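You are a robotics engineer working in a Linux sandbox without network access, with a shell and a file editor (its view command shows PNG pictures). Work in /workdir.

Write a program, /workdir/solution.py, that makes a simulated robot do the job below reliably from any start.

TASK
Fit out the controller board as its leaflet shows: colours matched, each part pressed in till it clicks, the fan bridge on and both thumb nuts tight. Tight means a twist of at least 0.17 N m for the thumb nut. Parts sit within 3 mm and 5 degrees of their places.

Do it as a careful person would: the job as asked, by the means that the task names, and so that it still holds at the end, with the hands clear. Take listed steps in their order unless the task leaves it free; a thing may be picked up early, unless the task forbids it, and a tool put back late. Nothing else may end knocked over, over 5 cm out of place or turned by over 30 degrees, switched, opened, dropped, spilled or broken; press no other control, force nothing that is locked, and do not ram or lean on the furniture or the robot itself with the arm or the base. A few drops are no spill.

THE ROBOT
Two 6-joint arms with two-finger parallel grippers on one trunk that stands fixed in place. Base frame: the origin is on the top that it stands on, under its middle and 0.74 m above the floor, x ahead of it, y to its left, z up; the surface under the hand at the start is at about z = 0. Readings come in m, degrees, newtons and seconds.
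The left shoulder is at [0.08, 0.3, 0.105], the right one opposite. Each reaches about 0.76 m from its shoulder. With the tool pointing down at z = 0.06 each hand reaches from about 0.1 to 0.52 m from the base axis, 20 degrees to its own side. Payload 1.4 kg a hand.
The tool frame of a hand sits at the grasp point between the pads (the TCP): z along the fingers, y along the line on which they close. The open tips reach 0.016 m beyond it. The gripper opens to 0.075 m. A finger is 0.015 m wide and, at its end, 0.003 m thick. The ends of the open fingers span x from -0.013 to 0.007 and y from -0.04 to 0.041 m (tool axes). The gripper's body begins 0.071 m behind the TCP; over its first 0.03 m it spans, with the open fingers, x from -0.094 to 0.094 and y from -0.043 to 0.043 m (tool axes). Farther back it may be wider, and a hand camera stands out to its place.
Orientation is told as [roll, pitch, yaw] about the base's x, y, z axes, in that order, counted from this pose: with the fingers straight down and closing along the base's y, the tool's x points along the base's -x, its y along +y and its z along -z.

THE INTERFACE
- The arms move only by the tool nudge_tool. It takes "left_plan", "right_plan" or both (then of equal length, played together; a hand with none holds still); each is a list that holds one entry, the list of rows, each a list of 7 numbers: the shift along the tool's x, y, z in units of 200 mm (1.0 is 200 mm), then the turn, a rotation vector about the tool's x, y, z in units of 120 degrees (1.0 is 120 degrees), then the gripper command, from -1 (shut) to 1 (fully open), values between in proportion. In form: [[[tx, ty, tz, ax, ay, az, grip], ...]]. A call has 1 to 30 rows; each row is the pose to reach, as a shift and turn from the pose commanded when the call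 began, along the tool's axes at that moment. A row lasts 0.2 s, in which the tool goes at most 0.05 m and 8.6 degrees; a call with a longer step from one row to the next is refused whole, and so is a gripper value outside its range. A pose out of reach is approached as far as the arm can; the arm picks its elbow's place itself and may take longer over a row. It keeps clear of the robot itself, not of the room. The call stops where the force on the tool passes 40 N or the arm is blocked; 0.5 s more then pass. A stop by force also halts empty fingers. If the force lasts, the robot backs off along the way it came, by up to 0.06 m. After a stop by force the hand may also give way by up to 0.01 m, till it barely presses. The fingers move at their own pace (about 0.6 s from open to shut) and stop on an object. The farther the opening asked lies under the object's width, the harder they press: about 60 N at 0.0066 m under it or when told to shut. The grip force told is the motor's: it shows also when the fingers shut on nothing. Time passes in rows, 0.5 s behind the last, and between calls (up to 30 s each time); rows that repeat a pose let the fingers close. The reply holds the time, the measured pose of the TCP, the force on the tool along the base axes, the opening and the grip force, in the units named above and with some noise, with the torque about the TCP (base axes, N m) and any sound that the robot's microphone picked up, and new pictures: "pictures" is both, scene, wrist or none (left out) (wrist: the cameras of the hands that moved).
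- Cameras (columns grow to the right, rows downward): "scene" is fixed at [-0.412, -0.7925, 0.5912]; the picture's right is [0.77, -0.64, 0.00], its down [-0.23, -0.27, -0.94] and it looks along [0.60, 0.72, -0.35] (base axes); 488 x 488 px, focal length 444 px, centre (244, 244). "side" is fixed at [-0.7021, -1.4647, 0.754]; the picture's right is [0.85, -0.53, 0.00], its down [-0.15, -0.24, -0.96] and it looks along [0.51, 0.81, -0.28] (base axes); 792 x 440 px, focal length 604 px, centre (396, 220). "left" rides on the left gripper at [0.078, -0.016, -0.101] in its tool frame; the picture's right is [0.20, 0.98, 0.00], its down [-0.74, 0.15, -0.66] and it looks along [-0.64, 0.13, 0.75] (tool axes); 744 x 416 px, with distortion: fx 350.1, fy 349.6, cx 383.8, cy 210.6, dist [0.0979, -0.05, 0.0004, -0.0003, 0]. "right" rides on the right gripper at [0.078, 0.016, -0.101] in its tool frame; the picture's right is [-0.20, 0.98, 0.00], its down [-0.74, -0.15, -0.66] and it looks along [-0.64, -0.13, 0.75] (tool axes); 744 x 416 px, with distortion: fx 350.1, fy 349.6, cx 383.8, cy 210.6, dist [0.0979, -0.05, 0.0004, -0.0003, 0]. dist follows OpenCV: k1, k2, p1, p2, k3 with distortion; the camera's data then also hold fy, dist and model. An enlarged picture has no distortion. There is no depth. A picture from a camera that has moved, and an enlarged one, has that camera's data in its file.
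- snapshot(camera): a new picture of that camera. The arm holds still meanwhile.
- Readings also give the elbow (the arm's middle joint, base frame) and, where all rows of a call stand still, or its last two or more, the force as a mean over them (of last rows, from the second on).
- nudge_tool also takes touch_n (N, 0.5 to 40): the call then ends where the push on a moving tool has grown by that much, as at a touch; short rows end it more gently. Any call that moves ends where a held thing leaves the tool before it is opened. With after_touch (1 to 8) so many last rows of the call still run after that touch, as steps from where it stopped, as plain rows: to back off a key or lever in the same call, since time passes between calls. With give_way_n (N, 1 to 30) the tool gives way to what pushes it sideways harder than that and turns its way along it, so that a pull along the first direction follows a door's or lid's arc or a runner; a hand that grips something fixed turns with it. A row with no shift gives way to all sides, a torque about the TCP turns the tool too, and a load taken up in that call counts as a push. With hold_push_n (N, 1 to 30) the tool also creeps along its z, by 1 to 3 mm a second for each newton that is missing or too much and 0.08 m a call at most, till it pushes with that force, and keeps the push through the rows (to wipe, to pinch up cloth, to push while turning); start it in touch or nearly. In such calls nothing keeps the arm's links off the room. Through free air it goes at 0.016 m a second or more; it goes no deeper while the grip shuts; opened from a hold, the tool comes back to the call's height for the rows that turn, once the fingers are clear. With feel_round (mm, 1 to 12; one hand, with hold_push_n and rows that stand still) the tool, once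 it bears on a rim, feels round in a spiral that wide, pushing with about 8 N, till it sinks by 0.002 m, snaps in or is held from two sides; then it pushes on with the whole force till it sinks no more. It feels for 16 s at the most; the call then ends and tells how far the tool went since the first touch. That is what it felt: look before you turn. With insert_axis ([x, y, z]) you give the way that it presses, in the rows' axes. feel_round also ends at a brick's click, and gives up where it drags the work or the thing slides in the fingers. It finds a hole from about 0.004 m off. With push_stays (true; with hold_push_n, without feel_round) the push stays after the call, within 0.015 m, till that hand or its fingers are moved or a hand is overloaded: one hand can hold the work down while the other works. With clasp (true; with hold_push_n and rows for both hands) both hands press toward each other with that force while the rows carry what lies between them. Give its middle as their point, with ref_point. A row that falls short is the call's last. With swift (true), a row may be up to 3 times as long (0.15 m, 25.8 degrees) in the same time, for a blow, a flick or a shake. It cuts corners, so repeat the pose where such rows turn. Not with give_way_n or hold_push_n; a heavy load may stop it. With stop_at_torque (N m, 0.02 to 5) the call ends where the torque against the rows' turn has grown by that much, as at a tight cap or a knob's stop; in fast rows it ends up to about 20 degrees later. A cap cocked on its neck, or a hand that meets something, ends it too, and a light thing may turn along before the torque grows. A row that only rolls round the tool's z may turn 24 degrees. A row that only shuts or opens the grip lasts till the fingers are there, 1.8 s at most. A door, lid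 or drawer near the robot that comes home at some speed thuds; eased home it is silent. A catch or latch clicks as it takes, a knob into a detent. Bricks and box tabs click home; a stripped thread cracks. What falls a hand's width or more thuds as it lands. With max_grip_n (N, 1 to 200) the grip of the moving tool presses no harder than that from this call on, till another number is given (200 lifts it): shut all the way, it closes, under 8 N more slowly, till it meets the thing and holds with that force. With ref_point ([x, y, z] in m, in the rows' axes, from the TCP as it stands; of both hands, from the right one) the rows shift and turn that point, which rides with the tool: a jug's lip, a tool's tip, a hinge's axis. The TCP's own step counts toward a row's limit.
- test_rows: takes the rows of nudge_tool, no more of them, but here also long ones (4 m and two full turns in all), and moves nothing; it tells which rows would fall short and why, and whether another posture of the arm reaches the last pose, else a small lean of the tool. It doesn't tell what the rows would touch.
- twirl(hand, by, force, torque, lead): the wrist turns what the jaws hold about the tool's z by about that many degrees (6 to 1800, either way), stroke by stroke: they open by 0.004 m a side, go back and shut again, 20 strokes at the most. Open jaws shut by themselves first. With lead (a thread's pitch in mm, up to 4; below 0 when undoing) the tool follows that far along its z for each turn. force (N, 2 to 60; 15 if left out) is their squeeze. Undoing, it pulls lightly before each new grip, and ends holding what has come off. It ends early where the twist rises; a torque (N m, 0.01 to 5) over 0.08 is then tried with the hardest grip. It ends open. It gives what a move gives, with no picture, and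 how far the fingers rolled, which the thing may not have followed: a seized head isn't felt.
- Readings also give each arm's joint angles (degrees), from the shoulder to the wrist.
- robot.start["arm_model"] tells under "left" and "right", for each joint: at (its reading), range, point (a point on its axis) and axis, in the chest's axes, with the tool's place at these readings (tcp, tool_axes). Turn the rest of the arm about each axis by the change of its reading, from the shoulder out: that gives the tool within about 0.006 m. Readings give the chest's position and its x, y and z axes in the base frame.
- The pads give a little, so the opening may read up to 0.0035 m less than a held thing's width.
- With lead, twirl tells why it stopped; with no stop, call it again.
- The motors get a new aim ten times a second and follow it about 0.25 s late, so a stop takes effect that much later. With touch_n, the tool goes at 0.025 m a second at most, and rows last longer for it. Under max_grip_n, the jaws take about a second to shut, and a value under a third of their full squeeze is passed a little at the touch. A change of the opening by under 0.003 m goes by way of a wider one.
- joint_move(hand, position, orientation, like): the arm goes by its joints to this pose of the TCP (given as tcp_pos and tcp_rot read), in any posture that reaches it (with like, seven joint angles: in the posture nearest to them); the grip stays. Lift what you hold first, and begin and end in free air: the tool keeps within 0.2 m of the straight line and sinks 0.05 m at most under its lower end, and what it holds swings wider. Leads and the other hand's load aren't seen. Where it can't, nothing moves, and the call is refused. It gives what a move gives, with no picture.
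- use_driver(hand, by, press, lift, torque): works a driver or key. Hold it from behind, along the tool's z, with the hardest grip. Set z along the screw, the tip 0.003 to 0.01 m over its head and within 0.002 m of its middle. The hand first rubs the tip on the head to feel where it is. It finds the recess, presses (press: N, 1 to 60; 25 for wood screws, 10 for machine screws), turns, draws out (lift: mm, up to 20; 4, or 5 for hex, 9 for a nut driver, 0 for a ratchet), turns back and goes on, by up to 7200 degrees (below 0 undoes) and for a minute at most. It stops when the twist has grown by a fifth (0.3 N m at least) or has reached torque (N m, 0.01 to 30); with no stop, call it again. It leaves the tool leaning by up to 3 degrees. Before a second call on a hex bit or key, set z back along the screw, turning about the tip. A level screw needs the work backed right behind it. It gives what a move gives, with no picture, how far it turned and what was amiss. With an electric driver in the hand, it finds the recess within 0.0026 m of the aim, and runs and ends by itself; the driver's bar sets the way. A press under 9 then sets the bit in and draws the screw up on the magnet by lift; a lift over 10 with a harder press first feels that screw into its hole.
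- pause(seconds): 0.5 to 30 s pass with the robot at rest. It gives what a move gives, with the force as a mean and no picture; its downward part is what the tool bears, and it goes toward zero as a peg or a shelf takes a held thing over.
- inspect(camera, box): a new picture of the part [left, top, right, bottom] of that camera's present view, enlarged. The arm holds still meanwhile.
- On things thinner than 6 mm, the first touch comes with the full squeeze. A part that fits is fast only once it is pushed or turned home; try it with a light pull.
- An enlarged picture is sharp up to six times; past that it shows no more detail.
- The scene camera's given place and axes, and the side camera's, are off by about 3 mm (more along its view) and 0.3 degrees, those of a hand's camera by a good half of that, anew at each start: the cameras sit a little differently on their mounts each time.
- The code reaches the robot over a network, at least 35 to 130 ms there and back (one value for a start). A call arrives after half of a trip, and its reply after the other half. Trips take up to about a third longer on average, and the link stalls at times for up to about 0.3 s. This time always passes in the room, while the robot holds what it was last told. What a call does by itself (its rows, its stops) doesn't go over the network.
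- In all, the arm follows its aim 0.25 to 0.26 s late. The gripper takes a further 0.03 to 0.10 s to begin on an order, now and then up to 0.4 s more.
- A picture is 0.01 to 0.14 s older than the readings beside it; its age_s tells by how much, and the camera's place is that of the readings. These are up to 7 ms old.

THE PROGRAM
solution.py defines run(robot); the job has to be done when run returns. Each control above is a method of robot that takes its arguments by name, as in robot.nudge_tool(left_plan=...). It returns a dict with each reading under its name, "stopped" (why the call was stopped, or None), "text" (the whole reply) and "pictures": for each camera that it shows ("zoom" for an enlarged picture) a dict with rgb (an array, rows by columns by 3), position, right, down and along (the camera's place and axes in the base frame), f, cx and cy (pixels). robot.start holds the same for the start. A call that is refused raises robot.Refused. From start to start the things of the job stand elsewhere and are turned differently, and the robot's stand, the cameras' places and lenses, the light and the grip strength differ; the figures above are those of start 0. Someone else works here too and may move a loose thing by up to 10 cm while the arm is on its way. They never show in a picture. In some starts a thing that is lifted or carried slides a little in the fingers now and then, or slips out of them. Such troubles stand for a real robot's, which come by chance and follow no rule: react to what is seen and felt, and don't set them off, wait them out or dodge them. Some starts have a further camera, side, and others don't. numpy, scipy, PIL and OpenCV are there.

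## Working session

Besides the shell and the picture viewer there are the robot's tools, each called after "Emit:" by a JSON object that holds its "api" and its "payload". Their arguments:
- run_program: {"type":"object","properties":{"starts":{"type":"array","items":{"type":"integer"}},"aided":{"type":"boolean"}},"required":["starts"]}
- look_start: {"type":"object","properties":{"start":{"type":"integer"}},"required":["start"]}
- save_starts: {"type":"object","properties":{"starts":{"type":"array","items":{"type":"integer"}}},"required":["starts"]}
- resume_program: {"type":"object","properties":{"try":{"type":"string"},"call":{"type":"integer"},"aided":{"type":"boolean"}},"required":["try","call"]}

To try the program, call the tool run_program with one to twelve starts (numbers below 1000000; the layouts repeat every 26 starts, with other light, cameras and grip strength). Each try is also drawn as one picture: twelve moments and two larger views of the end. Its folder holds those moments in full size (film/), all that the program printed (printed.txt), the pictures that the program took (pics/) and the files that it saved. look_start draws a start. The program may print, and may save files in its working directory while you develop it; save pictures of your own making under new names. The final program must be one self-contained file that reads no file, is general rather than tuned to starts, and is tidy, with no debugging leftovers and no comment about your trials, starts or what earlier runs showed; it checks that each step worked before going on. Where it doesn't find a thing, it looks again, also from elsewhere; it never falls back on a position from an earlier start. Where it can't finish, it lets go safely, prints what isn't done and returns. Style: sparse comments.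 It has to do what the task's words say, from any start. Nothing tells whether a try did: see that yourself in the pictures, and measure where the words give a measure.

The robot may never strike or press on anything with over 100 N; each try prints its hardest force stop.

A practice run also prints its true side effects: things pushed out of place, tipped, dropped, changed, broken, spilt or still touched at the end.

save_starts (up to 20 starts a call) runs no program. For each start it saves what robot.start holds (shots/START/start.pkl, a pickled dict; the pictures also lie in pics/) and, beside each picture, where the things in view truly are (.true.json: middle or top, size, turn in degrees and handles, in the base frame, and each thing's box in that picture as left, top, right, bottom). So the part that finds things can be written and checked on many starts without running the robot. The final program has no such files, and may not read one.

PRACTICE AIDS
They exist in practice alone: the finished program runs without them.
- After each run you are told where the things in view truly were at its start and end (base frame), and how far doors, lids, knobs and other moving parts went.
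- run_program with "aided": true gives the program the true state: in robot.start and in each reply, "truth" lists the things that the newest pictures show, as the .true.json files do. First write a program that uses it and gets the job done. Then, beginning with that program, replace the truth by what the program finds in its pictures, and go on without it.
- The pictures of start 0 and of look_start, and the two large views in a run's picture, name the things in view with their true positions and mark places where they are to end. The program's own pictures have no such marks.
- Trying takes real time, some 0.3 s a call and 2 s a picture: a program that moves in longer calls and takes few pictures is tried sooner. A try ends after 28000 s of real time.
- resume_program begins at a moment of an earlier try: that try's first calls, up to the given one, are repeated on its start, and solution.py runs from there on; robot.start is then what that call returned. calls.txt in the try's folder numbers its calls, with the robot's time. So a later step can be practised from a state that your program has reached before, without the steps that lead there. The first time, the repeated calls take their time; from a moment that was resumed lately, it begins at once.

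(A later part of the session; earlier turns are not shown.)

```bash
cd /workdir; cat src/f_find.py src/g_calib.py src/h_map.py
```

```text
# ---------------------------------------------------------------- recognising things

WOOD = COLOUR["wood"]
AROUND = len(PALETTE)
CROSS = cv2.getStructuringElement(cv2.MORPH_CROSS, (3, 3))
RESTING = (0.004, 0.004, 0.0007, 0.005, 0.005, 0.15)
LEANING = (0.004, 0.004, 0.003, 0.15, 0.15, 0.15)
Match = namedtuple("Match", "kind pose middle evidence merit")


def level_grid(corner, cell, counts):
    steps = np.stack(np.meshgrid(*map(np.arange, counts), indexing="ij"), -1) * cell
    return corner + np.pad(steps, ((0, 0), (0, 0), (0, 1)))


def suitability(rgb):
    """How well each colour of the palette suits the pixels, beside the best one."""
    odds = (1 + strangeness(tone(rgb)[..., None, :], np.arange(len(PALETTE))) / 8) ** -5
    odds /= STREAK_LENGTHS * SPREADS[:, 0]
    return np.minimum(odds / (odds[..., :COLOUR["steel"]].max(-1, keepdims=True) + 0.01), 1)


def colour_shares(view, points):
    pixels = view.project(points)
    seen = view.sees(pixels)
    shares = np.zeros(seen.shape + (len(PALETTE),), np.float32)
    shares[seen] = suitability(view.sample(pixels)[seen])
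    return shares, seen


def best_views(views, point, radius, count):
    """The views that show most of the disc round the point, the nearer and steeper first."""
    ring = point + radius * np.array([[x, y, 0] for x in (-1, 0, 1) for y in (-1, 0, 1)])
    shown = np.array([view.sees(view.project(ring)).mean() for view in views])
    nearness = np.array([1 / view.pixel_size(point) for view in views])
    return [views[i] for i in np.argsort(-shown ** 3 * nearness)[:count] if shown[i] > 0.4]


class Patch:
    """A level square of the room as several views show it, for trying poses of a kind on."""

    def __init__(self, views, middle, kind, play, cell):
        self.kind, self.cell, self.middle = kind, cell, middle
        self.slide = int(play / cell) + 1
        self.half = int(kind.shape.radius * 1.3 / cell) + 6
        span = self.half + self.slide
        grid = level_grid(middle - np.array([span, span, 0]) * cell, cell, [2 * span + 1] * 2)
        self.eyes = [view.pose[:3, 3] for view in views]
        layers = []
        for view in views:
            shares, seen = colour_shares(view, grid)
            wood, own = shares[..., [WOOD]], shares[..., [kind.colour]]
            inside = 1.4 * shares + 0.3 * own * (1 - shares) - 0.5 * wood - 0.4
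            layers.append(np.dstack([inside, 0.3 * wood - own]) * seen[..., None])
        window = (2 * self.slide + 1,) * 2
        self.windows = np.lib.stride_tricks.sliding_window_view(np.float32(layers), window, axis=(1, 2))

    def paint(self, pose, eye):
        """The colours that the kind would show and a margin round it; wood stands for no matter."""
        shape = self.kind.shape
        world = apply(pose, shape.corners)
        flat = eye + (world - eye) * ((self.middle[2] - eye[2]) / (world[:, 2:] - eye[2]))
        places = np.int32((((flat - self.middle) / self.cell)[:, 1::-1] + self.half) * 16)
        outlines = np.split(places, np.cumsum([len(piece.corners) for piece in shape.pieces])[:-1])
        labels = np.full((2 * self.half + 1,) * 2, AROUND, np.uint8)
        for index in shape.back_to_front(apply(inv(pose), eye)):
            cv2.fillConvexPoly(labels, cv2.convexHull(outlines[index]), int(shape.colours[index]), shift=4)
        covered = np.uint8(labels < AROUND)
        labels[(cv2.dilate(covered, np.ones((7, 7))) == 0) | (cv2.erode(covered, CROSS) < covered)] = WOOD
        return labels

    def match(self, pose):
        """Slides the pose to where the evidence is greatest."""
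        labels = np.array([self.paint(pose, eye) for eye in self.eyes])
        painted = labels[labels > 0]
        evidence = self.windows[(*np.nonzero(labels), painted)]
        sums = evidence.sum(0)
        best = np.unravel_index(sums.argmax(), sums.shape)
        evidence = evidence[(slice(None), *best)]
        merit = sum(part.sum() / (np.count_nonzero(part) + 0.1 * len(part) + 1)
                    for part in (evidence[painted == AROUND], evidence[painted != AROUND]))
        moved = shifted(pose, np.r_[np.subtract(best, self.slide) * self.cell, 0])
        return Match(self.kind, moved, apply(moved, self.kind.shape.centre), sums.max(), merit)

    def matches(self, rests):
        """The matches of these resting poses in all turns, the best first."""
        shape, found = self.kind.shape, []
        step = np.clip(5 * self.cell / shape.radius, 2 * DEG, 15 * DEG)
        for rest in rests:
            for yaw in np.arange(0, 2 * np.pi / (self.kind.symmetry if upright(rest) else 1) - 1e-3, step):
                pose = frame(rot(Z * yaw)) @ rest
                found.append(self.match(shifted(pose, (self.middle - apply(pose, shape.centre)) * [1, 1, 0])))
        return sorted(found, key=lambda match: -match.evidence)


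def balance(shots):
    """The channel gains that give the table's wood its usual colour."""
    grid = level_grid(np.array([0.05, -0.45, 0]), 0.005, (90, 180))
    colours = []
    for shot in shots:
        view = shot.view()
        pixels = view.project(grid)
        colours.append(view.sample(pixels)[view.sees(pixels)] / shot.arm.gains)
    colours = np.vstack(colours)
    wood = np.median(colours, axis=0)
    for _ in range(3):
        distances = np.linalg.norm((tone(colours) - tone(wood))[:, :2], axis=1)
        wood = np.median(colours[distances < np.percentile(distances, 50)], axis=0)
    return WOOD_RGB / wood


def merged_shares(views, corner, cell, counts):
    """The colours on a level plane, averaged over the views."""
    grid = level_grid(corner, cell, counts)
    total, weight = 0, 1e-3
    for view in views:
        shares, seen = colour_shares(view, grid)
        total, weight = total + shares, weight + seen
    return total / weight[..., None], grid


def peaks(response, spacing, least, count):
    cells = np.argwhere((response == ndimage.maximum_filter(response, spacing)) & (response > least))
    return cells[np.argsort(-response[tuple(cells.T)])[:count]]


def fit_board(shot, guess, play, others=()):
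    view = shot.view()
    if play:
        patch = Patch([view], guess[:3, 3], BOARD, play, 0.002)
        guess = max((patch.match(guess @ frame(rot(Z * turn * DEG))) for turn in np.arange(-6, 7, 2)),
                    key=lambda match: match.evidence).pose
    return Fit([view], BOARD.shape, guess, [0.01] * 3 + [0.06] * 3, shot.gripper() + list(others),
               spans=(6, 5, 4, 3, 2, 1.5, 1))


def locate_board(shots):
    """The board's pose as the uncalibrated shots place it, or None."""
    views = [shot.view() for shot in shots]
    shares, grid = merged_shares(views, np.array([0.0, -0.7, PCB_TOP * MM]), 0.005, (130, 280))
    greens = ndimage.gaussian_filter(shares[..., [COLOUR["pcb"], COLOUR["green"]]].sum(2), 9)
    fits = []
    for cell in peaks(greens, 21, 0.15, 3):
        middle = grid[tuple(cell)]
        for view in best_views(views, middle, 0.08, 2):
            patch = Patch([view], middle, BOARD, 0.05, 0.004)
            guess = patch.matches([frame(place=Z * PCB_TOP * MM)])[0].pose
            fits.append(fit_board(shots[views.index(view)], guess, 0.01))
    fits = [fit for fit in fits if fit.quality > 0.3]
    return max(fits, key=lambda fit: fit.count).pose if fits else None


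def spots(shares, grid, kind):
    """Where a small blob of the kind's colour stands out."""
    cell = grid[1, 0, 0] - grid[0, 0, 0]
    share = shares[..., kind.colour]
    size = np.clip(0.3 * kind.shape.radius, 0.005, 0.012) / cell
    response = ndimage.gaussian_filter(share, size) - ndimage.gaussian_filter(share, 3 * size)
    return [grid[tuple(peak)] for peak in peaks(response, int(2.5 * size), 0.1, 60 if kind is NUT else 20)]


def ribbing(views, pose):
    """How strongly a heat sink's top is ribbed across its x."""
    steps = np.arange(-6, 6.1, 0.25)
    top = apply(pose, np.stack([*np.meshgrid(steps, steps, indexing="ij"), np.full((49, 49), 17)], -1) * MM)
    profiles = [tone(view.sample(view.project(top)))[..., 2].mean(1) for view in views]
    return sum(np.std(profile - ndimage.gaussian_filter1d(profile, 5)) for profile in profiles)


def above_table(kind, pose, view):
    """The pose, drawn toward the camera as far as it lies under the table's top."""
    sight = unit(view.pose[:3, 3] - pose[:3, 3])
    return shifted(pose, sight / max(sight[2], 0.5) * max(-apply(pose, kind.shape.corners)[:, 2].min(), 0))


def recognise(views, kind, spot, rests, others=(), former=None):
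    """The kind's best match near the spot, its merit judged by colours and edges; None if nothing suits."""
    radius = kind.shape.radius
    views = best_views(views, spot, radius * 0.7, 3)
    if not views:
        return None
    middle = np.r_[spot[:2], kind.shape.centre[2] * 1.3]
    cell = max(0.9 * views[0].pixel_size(middle), radius / 36)
    patch = Patch(views, middle, kind, max(0.006, radius * 0.5), cell)

    def refined(pose, doubt=RESTING):
        fit = Fit(views, kind.shape, pose, doubt, others, spans=np.array([3, 2, 1, 0.7]) * max(cell / MM, 1) ** 0.5)
        match, pose = patch.match(fit.pose), above_table(kind, fit.pose, views[0])
        merit = (match.merit + fit.quality) / 2 * (1 if upright(pose) else 0.85) * (0.8 if kind is NUT else 1)
        return match._replace(pose=pose, middle=apply(pose, kind.shape.centre), merit=merit)

    rivals = []
    for rest in rests:
        matches = patch.matches([rest])
        rivals += matches[:1]
        if not upright(rest):
            rivals.append(next(match for match in matches if np.linalg.norm(step_between(matches[0].pose, match.pose)[3:]) > 2.5))
    most = max(match.evidence for match in rivals)
    rivals = [refined(match.pose) for match in rivals if match.merit > 0.25 and match.evidence > 0.7 * most]
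    if former is not None:
        rivals += filter(lambda match: match.evidence > 0.7 * most > 0, [refined(patch.match(former).pose)])
    if not rivals:
        return None
    best = max(rivals, key=lambda match: match.merit * max(match.evidence, 0) ** 0.5)
    turned = [best.pose @ frame(rot(Z * k * np.pi / 2)) for k in range(4 // min(kind.symmetry, 4))]
    if upright(best.pose):
        pose = max(turned, key=lambda pose: ribbing(views, pose) if kind in HEAT_SINKS else patch.match(pose).evidence)
        best = best if pose is turned[0] else refined(pose)
    leaning = refined(best.pose, LEANING)
    return leaning if leaning.merit > best.merit + 0.06 else best


# ---------------------------------------------------------------- calibration on the board

POSE_UNITS = np.array([MM] * 3 + [DEG] * 3)
SHARED_DOUBT = np.array([100 * MM, 100 * MM, 20 * DEG, 5 * MM, DEG, DEG])
ARM_DOUBT = np.r_[np.array([3, 1, 1, 3, 1.5, 3]) * DEG, [MM] * 3]


def measure_mount(shot):
    """How far the camera sits from its given place, told by the fingers in its picture."""
    halves = [piece.placed(frame(place=Y * side * shot.gap / 2)) for side in FINGERS for piece in FINGERS[side].pieces]
    tool = shot.tool()
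    fit = Fit([shot.view()], Shape(halves), tool, [0.003] * 3 + [0.002] * 3, spans=(4, 3, 2, 1, 0.7))
    return -apply(inv(tool), fit.pose[:3, 3]) if fit.quality > 0.2 else np.zeros(3)


class Calibration:
    """Finds the arms' joint offsets and the board's pose from sightings of the board."""

    def __init__(self, arms, board):
        self.arms, self.sightings = arms, {}
        self.first = self.board = frame(rot(Z * yaw_of(board)), [*board[:2, 3], PCB_TOP * MM])
        self.doubt = np.r_[SHARED_DOUBT, ARM_DOUBT, ARM_DOUBT]
        self.values = np.zeros(len(self.doubt))

    def add(self, shot, fit):
        if fit.quality > 0.52 and fit.count > 150:
            wobble = lever(fit.pose[:3, 3] - shot.tool()[:3, 3]) * ([0.8] * 3 + [0.2] * 3) * POSE_UNITS
            spread = np.linalg.inv(fit.information + np.eye(6)) + wobble @ wobble.T
            self.sightings[shot] = inv(shot.camera()) @ fit.pose, np.linalg.inv(np.linalg.cholesky(spread))

    def count(self, arm):
        return sum(shot.arm is arm for shot in self.sightings)

    def _adopt(self, values):
        shared, *own = np.split(values * self.doubt, [6, 15])
        self.board = stepped(self.first, np.r_[shared[:2], 0, 0, 0, shared[2]])
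        for arm, row in zip(self.arms, own):
            arm.stand = frame(rot(np.r_[shared[4:], 0]), Z * shared[3]) @ arm.foot
            arm.offsets, arm.hand = row[:6], frame(place=row[6:])

    def _misfit(self, values):
        self._adopt(values)
        errors = np.array([weights @ step_between(self.board, shot.camera() @ seen)
                           for shot, (seen, weights) in self.sightings.items()])
        return np.r_[(errors / (1 + (errors ** 2).sum(1, keepdims=True) / 40) ** 0.25).ravel(), values]

    def solve(self):
        if self.sightings:
            self.values = least_squares(self._misfit, self.values, max_nfev=15).x
            self._adopt(self.values)

    def take(self, shots, play):
        for shot in shots:
            view = shot.view()
            if view.sees(view.project(apply(self.board, BOARD.shape.centres))).mean() > 0.3:
                self.add(shot, fit_board(shot, self.board, 0 if shot in self.sightings else play))
        self.solve()


# ---------------------------------------------------------------- what stands on the table

CELL = 0.002
MAP_CORNER = np.array([-0.2, -0.86, 0.0])
MAP = level_grid(MAP_CORNER, CELL, (480, 860))


def map_cells(points):
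    cells = np.clip(((points - MAP_CORNER)[..., :2] / CELL + 0.5).astype(int), 0, np.subtract(MAP.shape[:2], 1))
    return cells[..., 0], cells[..., 1]


def widened(heights, cells):
    return cv2.dilate(heights, cv2.getStructuringElement(cv2.MORPH_ELLIPSE, (2 * cells + 1,) * 2))


def clutter_heights(views, known):
    """How high the things that aren't known can be, carved out by the sight lines that end on bare wood."""
    bare = [(suitability(view.image[::2, ::2])[..., WOOD] > 0.6)[:view.size[1] // 2, :view.size[0] // 2]
            | view.covered(known, 2)[:view.size[1] // 2, :view.size[0] // 2] for view in views]
    heights = np.zeros(MAP.shape[:2], np.float32)
    solid = np.ones(heights.shape, bool)
    for level in np.arange(0.002, 0.1, 0.004):
        points = MAP[solid] + Z * level
        seen, free = np.zeros((2, len(points)))
        for view, mask in zip(views, bare):
            pixels = view.project(points)
            shown = view.sees(pixels)
            columns, rows = (pixels[shown] / 2 + 0.5).astype(int).T
            seen += shown
            free[shown] += mask[rows, columns]
        solid[solid] = (free <= 0.3 * seen) & ((seen > 0) | (level < 0.03))
        heights[solid] = level + 0.002
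    return cv2.morphologyEx(heights, cv2.MORPH_OPEN, CROSS)


def body_heights(bodies):
    heights = np.zeros(MAP.shape[:2], np.float32)
    for shape, pose in bodies:
        corners = apply(pose, shape.corners)
        area = tuple(slice(low, high + 1) for low, high in zip(map_cells(corners.min(0)), map_cells(corners.max(0))))
        above = corners.mean(0) + 30 * Z
        rays = unit(MAP[area] - above)
        tops = above[2] + cast([(shape, pose)], above, rays.reshape(-1, 3))[0].reshape(rays.shape[:2]) * rays[..., 2]
        heights[area] = np.maximum(heights[area], tops)
    return heights


def survey_parts(views, wanted, known, refuted=()):
    """The best matches for the wanted kinds, apart from each other, known bodies and places refuted twice."""
    shares, grid = merged_shares(views, MAP_CORNER + Z * 0.012, CELL, MAP.shape[:2])
    reach = np.hypot(MAP[..., 0] - 0.06, np.abs(MAP[..., 1]) - 0.3)
    shares[(body_heights(known) > 0) | (reach > 0.66) | (MAP[..., 0] < 0.02)] = 0
    places = [(kind, spot) for kind in KINDS if kind in wanted for spot in spots(shares, grid, kind)]
    left, chosen = list(wanted), []
    for least, rests in ((0.58, 1), (0.35, None)):
        matches = [recognise(views, kind, spot, kind.rests[:rests]) for kind, spot in places
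                   if kind in left and apart(spot, chosen)]
        for match in sorted(filter(None, matches), key=lambda match: -match.merit):
            doubts = sum(kind is match.kind and not apart(place, [match]) for kind, place in refuted)
            if match.merit > least and match.kind in left and apart(match.middle, chosen) and doubts < 2:
                chosen.append(match)
                left.remove(match.kind)
    return chosen


def apart(spot, matches):
    return all(np.linalg.norm((spot - match.middle)[:2]) > min(0.015, 1.2 * match.kind.shape.radius) for match in matches)
```

```bash
cd /workdir; cat src/i_plan.py
```

```text
# ---------------------------------------------------------------- planning grasps and ways

HOVER = 0.025
SLACK = 0.010
PINCH = 0.007
NARROW = 0.004
REGRASP = 3.0
PAD = np.array([[x, 0, z] for z in np.arange(15.25, 0, -1.5) for x in np.arange(5.5, -5 - 0.82 * (15 - z), -1.5)]) * MM
TIPS = np.array([[7, 0, 16], [-5, 0, 16], [-18, 0, 0]]) * MM
HEELS = np.array([[-98, 0, -52], [103, 0, -93]]) * MM
FINGER_BALLS = np.array([[-5, -5, -5, 15], [-10, -3, -16, 17], [-42, 10, -45, 13], [-80, 13, -70, 15], [-7, 9, -64, 18]])
BODY_BALLS = np.array([[82, -20, -102, 14], [-17, 15, -87, 26], [-17, -15, -87, 26], [-57, 0, -85, 35], [-44, 0, -150, 35]])
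BALLS = np.vstack([FINGER_BALLS, FINGER_BALLS * [1, -1, 1, 1], BODY_BALLS]) * MM
BALL_SIDES = np.repeat([1, -1, 0], 5)
ROOMY = 0.02
Key = namedtuple("Key", "grip axis sign lean skew inset", defaults=(0, 0))
Grasp = namedtuple("Grasp", "key tool width opening cost landing rest")
Move = namedtuple("Move", "cost arm grasp source target final")


def hand_points():
    """Points on the gripper: each with the finger that it follows, and whether it lies near the tips."""
    rows = [np.c_[points, np.full(len(points), side), np.full(len(points), fine)]
            for side in FINGERS for fine, points in ((1, Shape(finger_pieces(side, FINGER_ENDS)).skin(3.5)),
                                                     (0, Shape(finger_pieces(side, FINGER_ROOTS)).skin(11)))]
    rows += [np.pad(shape.skin(15), ((0, 0), (0, 2))) for shape in (PALM, CAMERA_CASE)]
    rows = np.float32(np.vstack(rows))
    rows[:, 2] += (rows[:, 2] > 0.014) * 0.0014
    return rows[:, :3], rows[:, 3], rows[:, 4] > 0


HAND, HAND_SIDES, HAND_FINE = hand_points()


def hand_at(tools, openings, which=slice(None)):
    spread = np.float32(np.multiply.outer(openings / 2 * np.ones(len(tools)), HAND_SIDES[which]))
    tools = np.float32(tools)
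    return HAND[which] @ tools[:, :3, :3].transpose(0, 2, 1) + tools[:, None, :3, 3] + spread[..., None] * tools[:, None, :3, 1]


def lying(kind, turn):
    """The pose of a kind turned like this, with its lowest point on the table and its middle over the origin."""
    return frame(turn, -np.r_[(turn @ kind.shape.centre)[:2], (kind.shape.corners @ turn[2]).min()])


@functools.cache
def grasp_on(kind, grip, axis, sign, lean, tilts=(0, 0), lift=0):
    """The best grasp at this lean in the part's frame, for a part tilted so when taken and when set down."""
    width, depth, low, high, x = kind.grips[grip]
    closing, across = sign * np.eye(3)[axis], np.eye(3)[1 - axis]
    along = rot(closing * lean * DEG) @ -Z
    turn = np.c_[cross(closing, along), closing, along]
    bottom = low if not any(tilts) else 0 if kind in (*HEAT_SINKS, NUT) else FOOT * MM
    middle, half = np.array([x, 0, (bottom + high) / 2]), np.array([width, depth, high - bottom]) / 2
    steps = np.array(list(itertools.product(np.arange(-15, 15.1, 1), np.arange(-15, 15.1, 0.5)))) * MM
    origins = middle - turn @ PAD.mean(0) + steps @ [across, Z]
    floors = [lying(kind, rot(closing * tilt * DEG)) for tilt in tilts]
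    for floor, (points, least) in itertools.product(floors, ((TIPS, 1.3 * MM if any(tilts) else low + lift * MM), (HEELS, 4 * MM))):
        origins = origins[apply(floor, origins[:, None] + points @ turn.T)[..., 2].min(1) > least - 1e-6]
    pads = origins[:, None] + PAD @ turn.T - middle
    touching = (np.abs(pads) <= half).all(2)
    area = touching.sum(1) * 1.5 ** 2
    aside = np.abs((touching * (pads @ across)).sum(1)) / np.maximum(touching.sum(1), 1)
    costs = np.abs(area - 130) / 130 + np.maximum(60 - area, 0) / 15 + aside / (4 * MM) + 0.04 * lift + 99 * (area < 28)
    if costs.min(initial=99) < 99:
        return Grasp(Key(grip, axis, sign, lean), frame(turn, origins[costs.argmin()]), 2 * half[axis], 2 * half[axis] + SLACK,
                     costs.min(), floors[1], lying(kind, rot(closing * 90 * round(tilts[1] / 90) * DEG)))


def flips(pose):
    """How many quarter turns the part is from upright."""
    return 1 - round(pose[2, 2])


def upright_grasps(kind):
    choices = itertools.product(range(len(kind.grips)), (0, 1), (1, -1), range(-40, 31, 10), [(0, 0)], (0, 2.5))
    return list(filter(None, (grasp_on(kind, *choice) for choice in choices)))


def pinch_on(kind, axis, sign, lean, skew, inset):
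    """A fingertip grasp on the part's top, with one finger lower than the other by the skew."""
    width, depth, _, high, x = kind.grips[0]
    span, sine, cosine = (width, depth)[axis], abs(np.sin(skew * DEG)), np.cos(skew * DEG)
    drop = (PINCH + span * sine) / cosine
    gap = span * cosine + drop * sine
    closing = sign * np.eye(3)[axis]
    along = rot(closing * lean * DEG) @ -Z
    turn = rot(cross(closing, Z) * skew * DEG) @ np.c_[cross(closing, along), closing, along]
    tips = [x, 0, high - drop] + np.sign(skew) * (turn[:, 1] * gap - closing * span) / 2 + unit(along * [1, 1, 0]) * inset * MM
    topples, level = span < 0.015 and high > 0.025, lying(kind, np.eye(3))
    return Grasp(Key(0, axis, sign, lean, skew, inset), frame(turn, tips - turn[:, 2] * 0.016), span, gap + SLACK,
                 1.2 - inset / 10 + abs(skew) / 20 * (4 if topples else 1), level, level)


def pinches(kind):
    """The grasps that keep the hand's body farthest from things; they serve only to move a part."""
    choices = itertools.product((0, 1), (1, -1), range(-45, 36, 10), range(-30, 31, 10), (3, -1))
    return [pinch_on(kind, *choice) for choice in choices]


def pokes(kind):
    """Poses of the nearly shut fingertips just over the middle of the part's top."""
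    found = []
    for yaw, lean in itertools.product(range(0, 360, 30), range(-40, 31, 10)):
        turn = rot(Z * yaw * DEG) @ DOWN @ rot(Y * lean * DEG)
        tip = np.array([np.clip(1 - 60 * turn[2, 0], -5, 7), 0, 17]) * MM
        tool = frame(turn, Z * kind.shape.corners[:, 2].max() - turn @ tip)
        found.append(Grasp(None, tool, 0, NARROW, abs(lean) / 40, None, None))
    return found


def headroom(kind, pose, tool):
    """How far the tool must rise for its fingers to be clear above the part."""
    return max(HOVER, apply(pose, kind.shape.corners)[:, 2].max() - apply(tool, TIPS)[:, 2].min() + 0.014)


def righting_grasps(kind, pose):
    """The grasps that turn a tipped part a quarter turn toward upright, or only move it."""
    found = []
    for axis, sign in itertools.product((0, 1), (1, -1)):
        closing = sign * np.eye(3)[axis]
        if abs(pose[2, :3] @ closing) < 0.45:
            tilt = -5 * round(np.arctan2(cross(Z, pose[2, :3]) @ closing, pose[2, 2]) / (5 * DEG))
            foot = kind.shape.pieces[0].corners[:, 1 - axis].max()
            spare = min(5 * round(np.arctan2(foot, kind.shape.centre[2]) / (11 * DEG)), 15)
            ends = [(tilt, spare * np.sign(tilt))] if abs(tilt) < 125 else [(side * abs(tilt), side * 100) for side in (-1, 1)]
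            found += [grasp_on(kind, 0, axis, sign, lean - start, (start, int(end))) for start, end in ends
                      for lean in range(-45, 41, 5) if -56 < lean - start + end < 46]
            found += [grasp_on(kind, 0, axis, sign, lean - tilt, (tilt, tilt)) for lean in range(-40, 31, 10)]
    return list(filter(None, found))


def body_clearance(arm, joints, openings):
    """How much nearer to itself the robot would let the hand come."""
    def from_line(start, end):
        along, offsets = (end - start)[..., None, :], points - start[..., None, :]
        share = np.clip((offsets * along).sum(-1) / (along ** 2).sum(-1), 0, 1)
        return np.linalg.norm(offsets - share[..., None] * along, axis=2)

    pivots, _, tools = links(joints)
    sides = np.multiply.outer(openings / 2 * np.ones(len(tools)), BALL_SIDES)[..., None] * Y
    points = (BALLS[:, :3] * [1, arm.sign, 1] + sides) @ tools[:, :3, :3].transpose(0, 2, 1) + tools[:, None, :3, 3]
    mast, other = MAST - arm.foot[:3, 3], -0.6 * arm.sign * Y
    rooms = [from_line(pivots[:, 1], pivots[:, 2]) - 0.047, from_line(mast, mast + Z) - 0.075, from_line(other, other + Z) - 0.075]
    rooms += [np.linalg.norm(np.maximum(np.abs(points - foot) - [0.012, 0.079, 0.053], 0), axis=2) - 0.028 for foot in (0, other)]
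    return (np.min(rooms, 0) - BALLS[:, 3]).min(1)


class Ground:
    """The heights of everything on the table, widened by several margins."""

    def __init__(self, clutter, bodies):
        known = body_heights(bodies)
        sure, most = np.maximum(known, np.minimum(clutter, 0.015 + clutter / 2)), np.maximum(known, clutter)
        self.sure = np.array([sure, widened(sure, 1), widened(sure, 3)])
        self.most = np.array([widened(most, 3), widened(most, 6)])

    def costs(self, arm, tools, openings, hover=HOVER):
        """What speaks against each tool pose, come to from above; infinite where it is out of reach."""
        shape, tools = tools.shape[:-2], tools.reshape(-1, 4, 4)
        openings, costs = np.broadcast_to(openings, shape).ravel(), np.full(len(tools), np.inf)
        steep = np.flatnonzero(tools[:, 2, 2] < -0.5)
        joints = arm.joints_for(np.array([tools[steep], shifted(tools[steep], Z * hover)]))
        margins = np.minimum(joints - JOINT_RANGE[0], JOINT_RANGE[1] - joints).min(0)
        margins[:, 2] = np.minimum(margins[:, 2], (joints[..., 2].min(0) - 22 * DEG) / 2)
        margins = margins.min(1)
        usable = np.flatnonzero(margins > 3 * DEG)
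        for batch in np.array_split(usable, len(usable) // 500 + 1) if len(usable) else ():
            points = hand_at(tools[steep[batch]], openings[steep[batch]])
            cells, heights, coarse = map_cells(points), points[..., 2], np.int8(~HAND_FINE)
            hit, graze, near = (np.maximum(depth, 0).max(1) / MM for depth in (
                self.sure[(coarse, *cells)] - heights, self.sure[(coarse + 1, *cells)] - heights + 0.5 * MM,
                self.most[(coarse, *cells)] - heights + 5 * MM * coarse))
            crowding = np.maximum(ROOMY - body_clearance(arm, joints[0, batch], openings[steep[batch]]), 0) / ROOMY
            costs[steep[batch]] = (
                np.minimum(hit, 2) * 4 + np.minimum(hit, 30) * 0.5 + np.minimum(graze, 6) * 0.5 + np.minimum(near, 25) * 0.05
                + 4 * crowding ** 3 + np.maximum(1 - margins[batch] / (12 * DEG), 0) + 2 * (1 + tools[steep[batch], 2, 2])
                + np.where((heights.min(1) < 0.5 * MM) | (crowding > 1.3), np.inf, 0))
        return costs.reshape(shape)

    def clearings(self, kind, start, end, count):
        """Level frames on free spots of the table along the way, in all turns, with a cost for each spot."""
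        spots = level_grid(np.array([0.12, -0.54, 0]), 0.01, (40, 109)).reshape(-1, 3)
        room = ndimage.distance_transform_edt(self.most[0] == 0)[map_cells(spots)] * CELL - 0.4 * kind.shape.radius
        reach = np.hypot(spots[:, 0] - 0.06, np.abs(spots[:, 1]) - 0.3)
        costs = (sum(np.linalg.norm(spots[:, :2] - pose[:2, 3], axis=1) for pose in (start, end)) * 2
                 + 12 * np.maximum(0.06 - room, 0) + 8 * np.maximum(np.abs(reach - 0.32) - 0.1, 0))
        costs[room < min(0.6 * kind.shape.radius + 0.008, 0.02)] = np.inf
        frames, found = [], []
        while len(frames) < count and np.isfinite(costs.min()):
            spot = spots[costs.argmin()]
            frames.append([frame(rot(Z * yaw * DEG), spot) for yaw in range(0, 360, 20)])
            found.append(costs.min())
            costs[np.linalg.norm(spots - spot, axis=1) < 0.055] = np.inf
        return np.reshape(frames, (-1, 18, 4, 4)), np.array(found)[:, None] - min(found, default=0)

    def landing_costs(self, arm, kind, places, tool, opening):
        """What speaks against setting a part, held with this tool pose in its frame, down at each place."""
        points = kind.shape.skin(12) @ np.swapaxes(places[..., :3, :3], -1, -2) + places[..., None, :3, 3]
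        return self.costs(arm, places @ tool, opening) + np.where(self.most[(0, *map_cells(points))].max(-1) > 0, np.inf, 0)

    def plan(self, arms, kind, pose, goal, banned):
        """The first moves of the ways to bring a part to its goal, by way of the table if need be; the cheapest first."""
        def rated(grasps, poses):
            tools, openings = np.array([grasp.tool for grasp in grasps]), np.array([grasp.opening for grasp in grasps])
            return [(arm, grasp, costs) for arm in arms
                    for grasp, costs in zip(grasps, self.costs(arm, poses @ tools[:, None], openings[:, None]))]

        def picks(grasps):
            found = [Move(costs.min() + grasp.cost, arm, grasp, sources[costs.argmin()], None, False)
                     for arm, grasp, costs in rated(grasps, sources)]
            return [move._replace(cost=np.inf) if (move.arm, move.grasp.key) in banned else move for move in found]

        def cheapest(moves, count):
            return sorted((move for move in moves if np.isfinite(move.cost)), key=lambda move: move.cost)[:count]

        sources, goals, plain = pose @ kind.turns if upright(pose) else pose[None], goal @ kind.turns, upright_grasps(kind)
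        puts = []
        for arm, grasp, costs in rated(plain, goals):
            if kind is NUT:
                strokes = np.cumprod([np.roll(costs, k) < 6 for k in range(1, 13)], 0).sum(0)
                costs = costs + (6 / (strokes + 0.5) if grasp.key.lean == 0 else np.inf)
            puts.append(Move(costs.min() + (min(grasp.key.lean, 0) / 30) ** 2, arm, grasp, None, goals[costs.argmin()], True))
        firsts = picks(plain if upright(pose) else righting_grasps(kind, pose) or plain)
        moves = cheapest([put._replace(cost=pick.cost + put.cost, source=pick.source)
                          for pick, put in zip(firsts, puts) if upright(pose)], 12)
        if moves and moves[0].cost < REGRASP + 1:
            return moves
        if upright(pose) and min(move.cost for move in firsts) > 2:
            firsts += picks(pinches(kind))
        lasts = []
        for arm in arms:
            ranked = cheapest([put._replace(cost=put.cost + put.grasp.cost) for put in puts if put.arm is arm], 64)
            lasts += ranked[:4] + ranked[4::6]
        spots, detours = self.clearings(kind, pose, goal, 24)
        onward = {}
        for left in range(3 if len(spots) else 0):
            for move in cheapest([move for move in firsts if flips(move.grasp.rest) == left], 24):
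                rest, places = move.grasp.rest, spots @ move.grasp.landing
                key = tuple(rest[2].round(3))
                if key not in onward:
                    nexts = [Move(2 * REGRASP * left + grasp.cost, arm, grasp, None, None, False)
                             for grasp in righting_grasps(kind, rest) if flips(grasp.rest) < left for arm in arms] if left else lasts
                    onward[key] = functools.reduce(np.minimum, (
                        then.cost + self.costs(then.arm, spots @ rest @ then.grasp.tool, then.grasp.opening) for then in nexts), np.inf)
                costs = self.landing_costs(move.arm, kind, places, move.grasp.tool, move.grasp.opening) + detours + onward[key]
                moves.append(move._replace(cost=move.cost + costs.min() + REGRASP, target=places.reshape(-1, 4, 4)[costs.argmin()]))
        return cheapest(moves, 30)

    def route(self, arm, start, end, opening, load=np.zeros((0, 3))):
        """Joint angles that lead from start to end, lifted over what is in the way."""
        def along(stations):
            return np.vstack([np.linspace(a, b, int(np.abs(b - a).max() / (5 * DEG)) + 2) for a, b in zip(stations, stations[1:])])

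        def turned(joints, limit):
            return np.r_[arm.sign * max(arm.sign * joints[0], -limit * DEG), UNFOLDED, joints[5]]

        def room_on(path):
            room = body_clearance(arm, path, opening)
            return min(room.min() + 0.002, ROOMY, room[0], room[-1])

        ways = [[]] + [[turned(start, limit), turned(end, limit)] for limit in (140, 60, 30)]
        ways += [[np.r_[way[0][0], start[1:]], *way, np.r_[way[1][0], end[1:]]] for way in ways[2:]]
        path = max((along([start, *way, end]) for way in ways), key=room_on)
        lifts = np.arange(0, 0.125, 0.015)
        raised = arm.joints_for(np.array([shifted(arm.pose_at(path), Z * lift) for lift in lifts]), 20 * DEG)
        raised = np.clip(raised, JOINT_RANGE[0] + DEG, JOINT_RANGE[1] - DEG)
        raised[0] = path
        tools = arm.pose_at(raised.reshape(-1, 6))
        points = np.hstack([hand_at(tools, opening, slice(None, None, 2)), load @ tools[:, :3, :3].transpose(0, 2, 1) + tools[:, None, :3, 3]])
        room = (points[..., 2] - self.most[(1, *map_cells(points))]).min(1).reshape(len(lifts), -1)
        spare = np.minimum(body_clearance(arm, raised.reshape(-1, 6), opening), ROOMY).reshape(len(lifts), -1)
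        highest = np.cumprod(spare > spare[0] - 0.004, 0).sum(0) - 1
        levels = np.minimum(ndimage.maximum_filter1d(np.minimum(room, 0.012).argmax(0), 5), highest)
        rise, sink = raised[1:levels[0] + 1, 0], raised[levels[-1]::-1, -1]
        return [*rise, *rise[-1:], *raised[levels, np.arange(len(path))][1:], *sink]

    def outlooks(self, arm, point, distances):
        """Joint angles from which the camera sees the point clear of the fingers, with their costs; nearer is better."""
        turns = [rot(Z * yaw * DEG) @ DOWN @ rot(Y * lean * DEG) for yaw in range(0, 360, 20) for lean in range(-50, 31, 10)]
        tools = np.array([frame(turn, point - turn @ [0.01, 0, distance]) for turn in turns for distance in distances])
        costs = self.costs(arm, shifted(tools, -0.02 * Z), 0.03) + 0.6 * (np.arange(len(tools)) % len(distances))
        order = np.argsort(costs)[:np.count_nonzero(costs < 3.5)]
        return arm.joints_for(tools[order]), costs[order]
```

```bash
cd /workdir; cat src/j_look.py
```

```text
# ---------------------------------------------------------------- keeping track of the bench

PARKED = (-40, -10, 90, 85, 90, 0)
SURVEY = ([(turn, 0, 90, 85, 130, -100) for turn in (-20, 15, 50, 80)]
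          + [(turn, 0, 90, 85, 50, 100) for turn in (30, 0, -30, -60)])
SPANS = (4, 3, 2, 1, 0.6)


class Seat:
    """A place on the board for a kind of part, and how deep its socket is, given in mm."""

    def __init__(self, kind, x, y, z=0.0, depth=RIM, needs=None):
        self.kind, self.pose, self.depth, self.needs = kind, frame(place=np.array([x, y, z]) * MM), depth * MM, needs


DRIVER_SEATS = [Seat(kind, x, 44) for kind, x in zip(DRIVERS, COLUMNS)]
PART_SEATS = [
    *DRIVER_SEATS,
    *(Seat(kind, x, 49, 17.9, 3.9, below) for kind, x, below in zip(HEAT_SINKS, COLUMNS, DRIVER_SEATS)),
    *(Seat(TERMINAL, x, -52) for x in COLUMNS),
    Seat(RELAY, -4, -8), Seat(PROCESSOR, -66, -8),
    *(Seat(kind, x, -8) for kind, x in zip(FUSES, FUSE_COLUMNS)),
]
BRIDGE_SEAT = Seat(BRIDGE, 0, 44, STANDOFF, STUD)
TOP_SEATS = [BRIDGE_SEAT, *(Seat(NUT, x, y, STANDOFF + STUD - 2.3, 2.3, BRIDGE_SEAT) for x, y in STUD_PLACES)]


class Failed(Exception):
    """A step did not work out."""


class Part:
    """A loose part, with the grasps that have failed on it where it lies."""

    def __init__(self, match):
        self.kind, self.pose, self.merit = match.kind, match.pose, match.merit
        self.banned = set()

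    @property
    def middle(self):
        return apply(self.pose, self.kind.shape.centre)


class Bench:
    """Knows where the board, the parts and everything else stand, and moves the arms among them."""

    def __init__(self, robot):
        self.arms = [Arm(robot, side) for side in ("left", "right")]
        self.parts, self.filled, self.refuted, self.assembly = [], [], [], BOARD.shape
        self.clutter = np.zeros(MAP.shape[:2], np.float32)
        self.calibration = self.working = None

    @property
    def board(self):
        return self.calibration.board

    def bodies(self, without=None):
        return ([(self.assembly, self.board)] + [(ARM_FOOT, arm.foot) for arm in self.arms]
                + [(part.kind.shape, part.pose) for part in self.parts if part is not without])

    def ground(self, without=None):
        return Ground(self.clutter, self.bodies(without))

    def mark_fitted(self, part, seat, turn):
        """Counts the part as one with the board."""
        self.parts.remove(part)
        self.filled.append(seat)
        self.assembly = Shape(self.assembly.pieces + [piece.placed(seat.pose @ turn) for piece in part.kind.shape.pieces], 2.0)

    def call_up(self, arm):
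        """Parks the other arm, so that this one can work."""
        if self.working is not arm:
            self.park()
        self.working = arm

    def travel(self, arm, joints, hold=None, settle=True):
        """Moves over everything to these joint angles."""
        self.call_up(arm)
        load = apply(hold.pose, hold.part.kind.shape.skin(6)) if hold else np.zeros((0, 3))
        route = self.ground(hold and hold.part).route(arm, arm.joints, joints, max(arm.gap, arm.opening), load)
        try:
            arm.play(route + (arm.settling(joints) if settle else [joints]), pace=0.04 if hold else 0.048)
        except Halted:
            if not hold or hold.kept():
                passed = route[:np.abs(np.array(route) - arm.joints).max(1).argmin()]
                with contextlib.suppress(Halted):
                    arm.play(passed[:-5:-1])
            raise

    def park(self):
        if self.working:
            self.travel(self.working, self.working.posture(PARKED), settle=False)
            self.working.adrift, self.working = True, None

    def sweep(self):
        """Pictures of the whole table from high above."""
        self.park()
        shots = []
        for arm in self.arms:
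            arm.opening = NARROW
            for posture in SURVEY:
                with contextlib.suppress(Halted):
                    arm.play([arm.posture(posture)] * 2, pace=0.048)
                    shots.append(arm.snapshot())
            arm.play([arm.posture(PARKED)], pace=0.048)
            arm.adrift = True
        return shots

    def look_at_board(self, arm, count):
        """Pictures of the board from postures as unlike each other as can be."""
        options, _ = self.ground().outlooks(arm, self.board[:3, 3], (0.13, 0.2, 0.3))
        options = options[arm.pose_at(options)[:, 2, 3] > 0.12]
        chosen, shots = [arm.posture(posture) for posture in SURVEY], []
        for _ in range(count if len(options) else 0):
            unlikeness = np.linalg.norm((options[:, None] - chosen) * [1, 2, 2, 1, 1, 0.5], axis=2).min(1)
            chosen.append(options[unlikeness.argmax()])
        for joints in sorted(chosen[len(SURVEY):], key=lambda joints: joints[5]):
            with contextlib.suppress(Halted):
                self.travel(arm, joints, settle=False)
                shots.append(arm.snapshot())
        return shots

    def take_stock(self, shots):
        """Finds the loose parts and whatever else stands on the table."""
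        views = [shot.view() for shot in shots]
        wanted = [seat.kind for seat in PART_SEATS + TOP_SEATS if seat not in self.filled]
        self.parts = []
        self.parts += map(Part, survey_parts(views, wanted, self.bodies(), self.refuted))
        self.clutter = clutter_heights(views, self.bodies())
        dev("stock", [(p.kind.name, round(float(p.merit), 2), round(float(p.pose[2, 2]), 2)) for p in self.parts if p.merit < .6 or p.pose[2, 2] < .999], len(self.parts))  #dev

    def prepare(self):
        """Finds the board, calibrates the arms on it and takes stock."""
        for arm in self.arms:
            arm.play([np.r_[arm.joints[0], arm.posture(PARKED)[1:5], arm.joints[5]]])
        for _ in range(2):
            shots = self.sweep()
            for arm in self.arms:
                arm.gains = balance([shot for shot in shots if shot.arm is arm])
                arm.mount_error += measure_mount(arm.first_shot)
                arm.grip(0.02)
                arm.mount_error += measure_mount(arm.zoom(arm.pose[:3, 3], 0.03)) * Y
            board = locate_board(shots)
            if board is not None:
                break
        else:
            raise Failed("the board was not found")
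        self.calibration = Calibration(self.arms, board)
        self.calibration.take(shots, 0.04)
        self.clutter = clutter_heights([shot.view() for shot in shots], self.bodies())
        closer = [shot for arm in self.arms for shot in self.look_at_board(arm, 5)]
        self.calibration.take(closer, 0.04)
        self.calibration.take(shots + closer, 0.015)
        dev_calibration(self)  #dev
        self.take_stock(shots + closer)

    def examine(self, arm, part, follow=False):
        """Places the part anew by an enlarged picture, first by following its edges if so told; tells whether it was there."""
        kind = part.kind
        shot = arm.snapshot() if kind is BRIDGE else arm.zoom(part.middle, kind.shape.radius + 0.012)
        view, others = shot.view(), shot.gripper() + self.bodies(part)
        if follow:
            fit = Fit([view], kind.shape, part.pose, RESTING, others, SPANS)
            dev("follow", dev_show(view, [fit], "fo"), fit.quality, step_between(part.pose, fit.pose) / POSE_UNITS)  #dev
            if fit.quality > 0.7:
                part.pose = above_table(kind, fit.pose, view)
                return True
        match = recognise([view], kind, part.middle, kind.rests[:1], others)
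        if not match or match.merit < 0.8 or not upright(part.pose):
            match = recognise([view], kind, part.middle, kind.rests, others, part.pose)
        dev_examine(shot, part, match, others)  #dev
        if not match or match.merit < 0.5:
            self.refuted.append((kind, part.middle))
            return False
        part.pose = min(match.pose @ kind.turns, key=lambda pose: np.linalg.norm(step_between(part.pose, pose)[3:]))
        part.merit = match.merit
        return True

    def overlook(self, point, distances, skip=0):
        """Brings a camera over the point, from another side for each one skipped; gives its arm."""
        ground = self.ground()
        options = [(cost + 0.3 * np.abs(joints - arm.joints).max() + 0.5 * (arm is not self.working), arm, joints)
                   for arm in self.arms for joints, cost in zip(*ground.outlooks(arm, point, distances))]
        for _ in range(skip + 1):
            if not options:
                raise Failed("there is no way to look at it")
            _, arm, joints = min(options, key=lambda option: option[0])
            options = [option for option in options if option[1] is not arm or np.abs(option[2] - joints).max() > 50 * DEG]
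        arm.opening = NARROW
        self.travel(arm, joints, settle=False)
        return arm

    def search(self, part):
        """Looks round the place where a part was last; gives it up if it isn't there."""
        shots = []
        for skip in range(3):
            with contextlib.suppress(Failed, Halted):
                shots.append(self.overlook(part.middle * [1, 1, 0], (0.19, 0.25), skip).snapshot())
                for match in survey_parts([shot.view() for shot in shots], [part.kind], self.bodies(part), self.refuted):
                    dev("found again", match.middle / MM, match.merit, match.pose[2, 2])  #dev
                    if match.merit > 0.55 - 0.05 * skip:
                        part.pose, part.merit, part.banned = match.pose, min(match.merit, 0.59), set()
                        return
        self.parts.remove(part)
```

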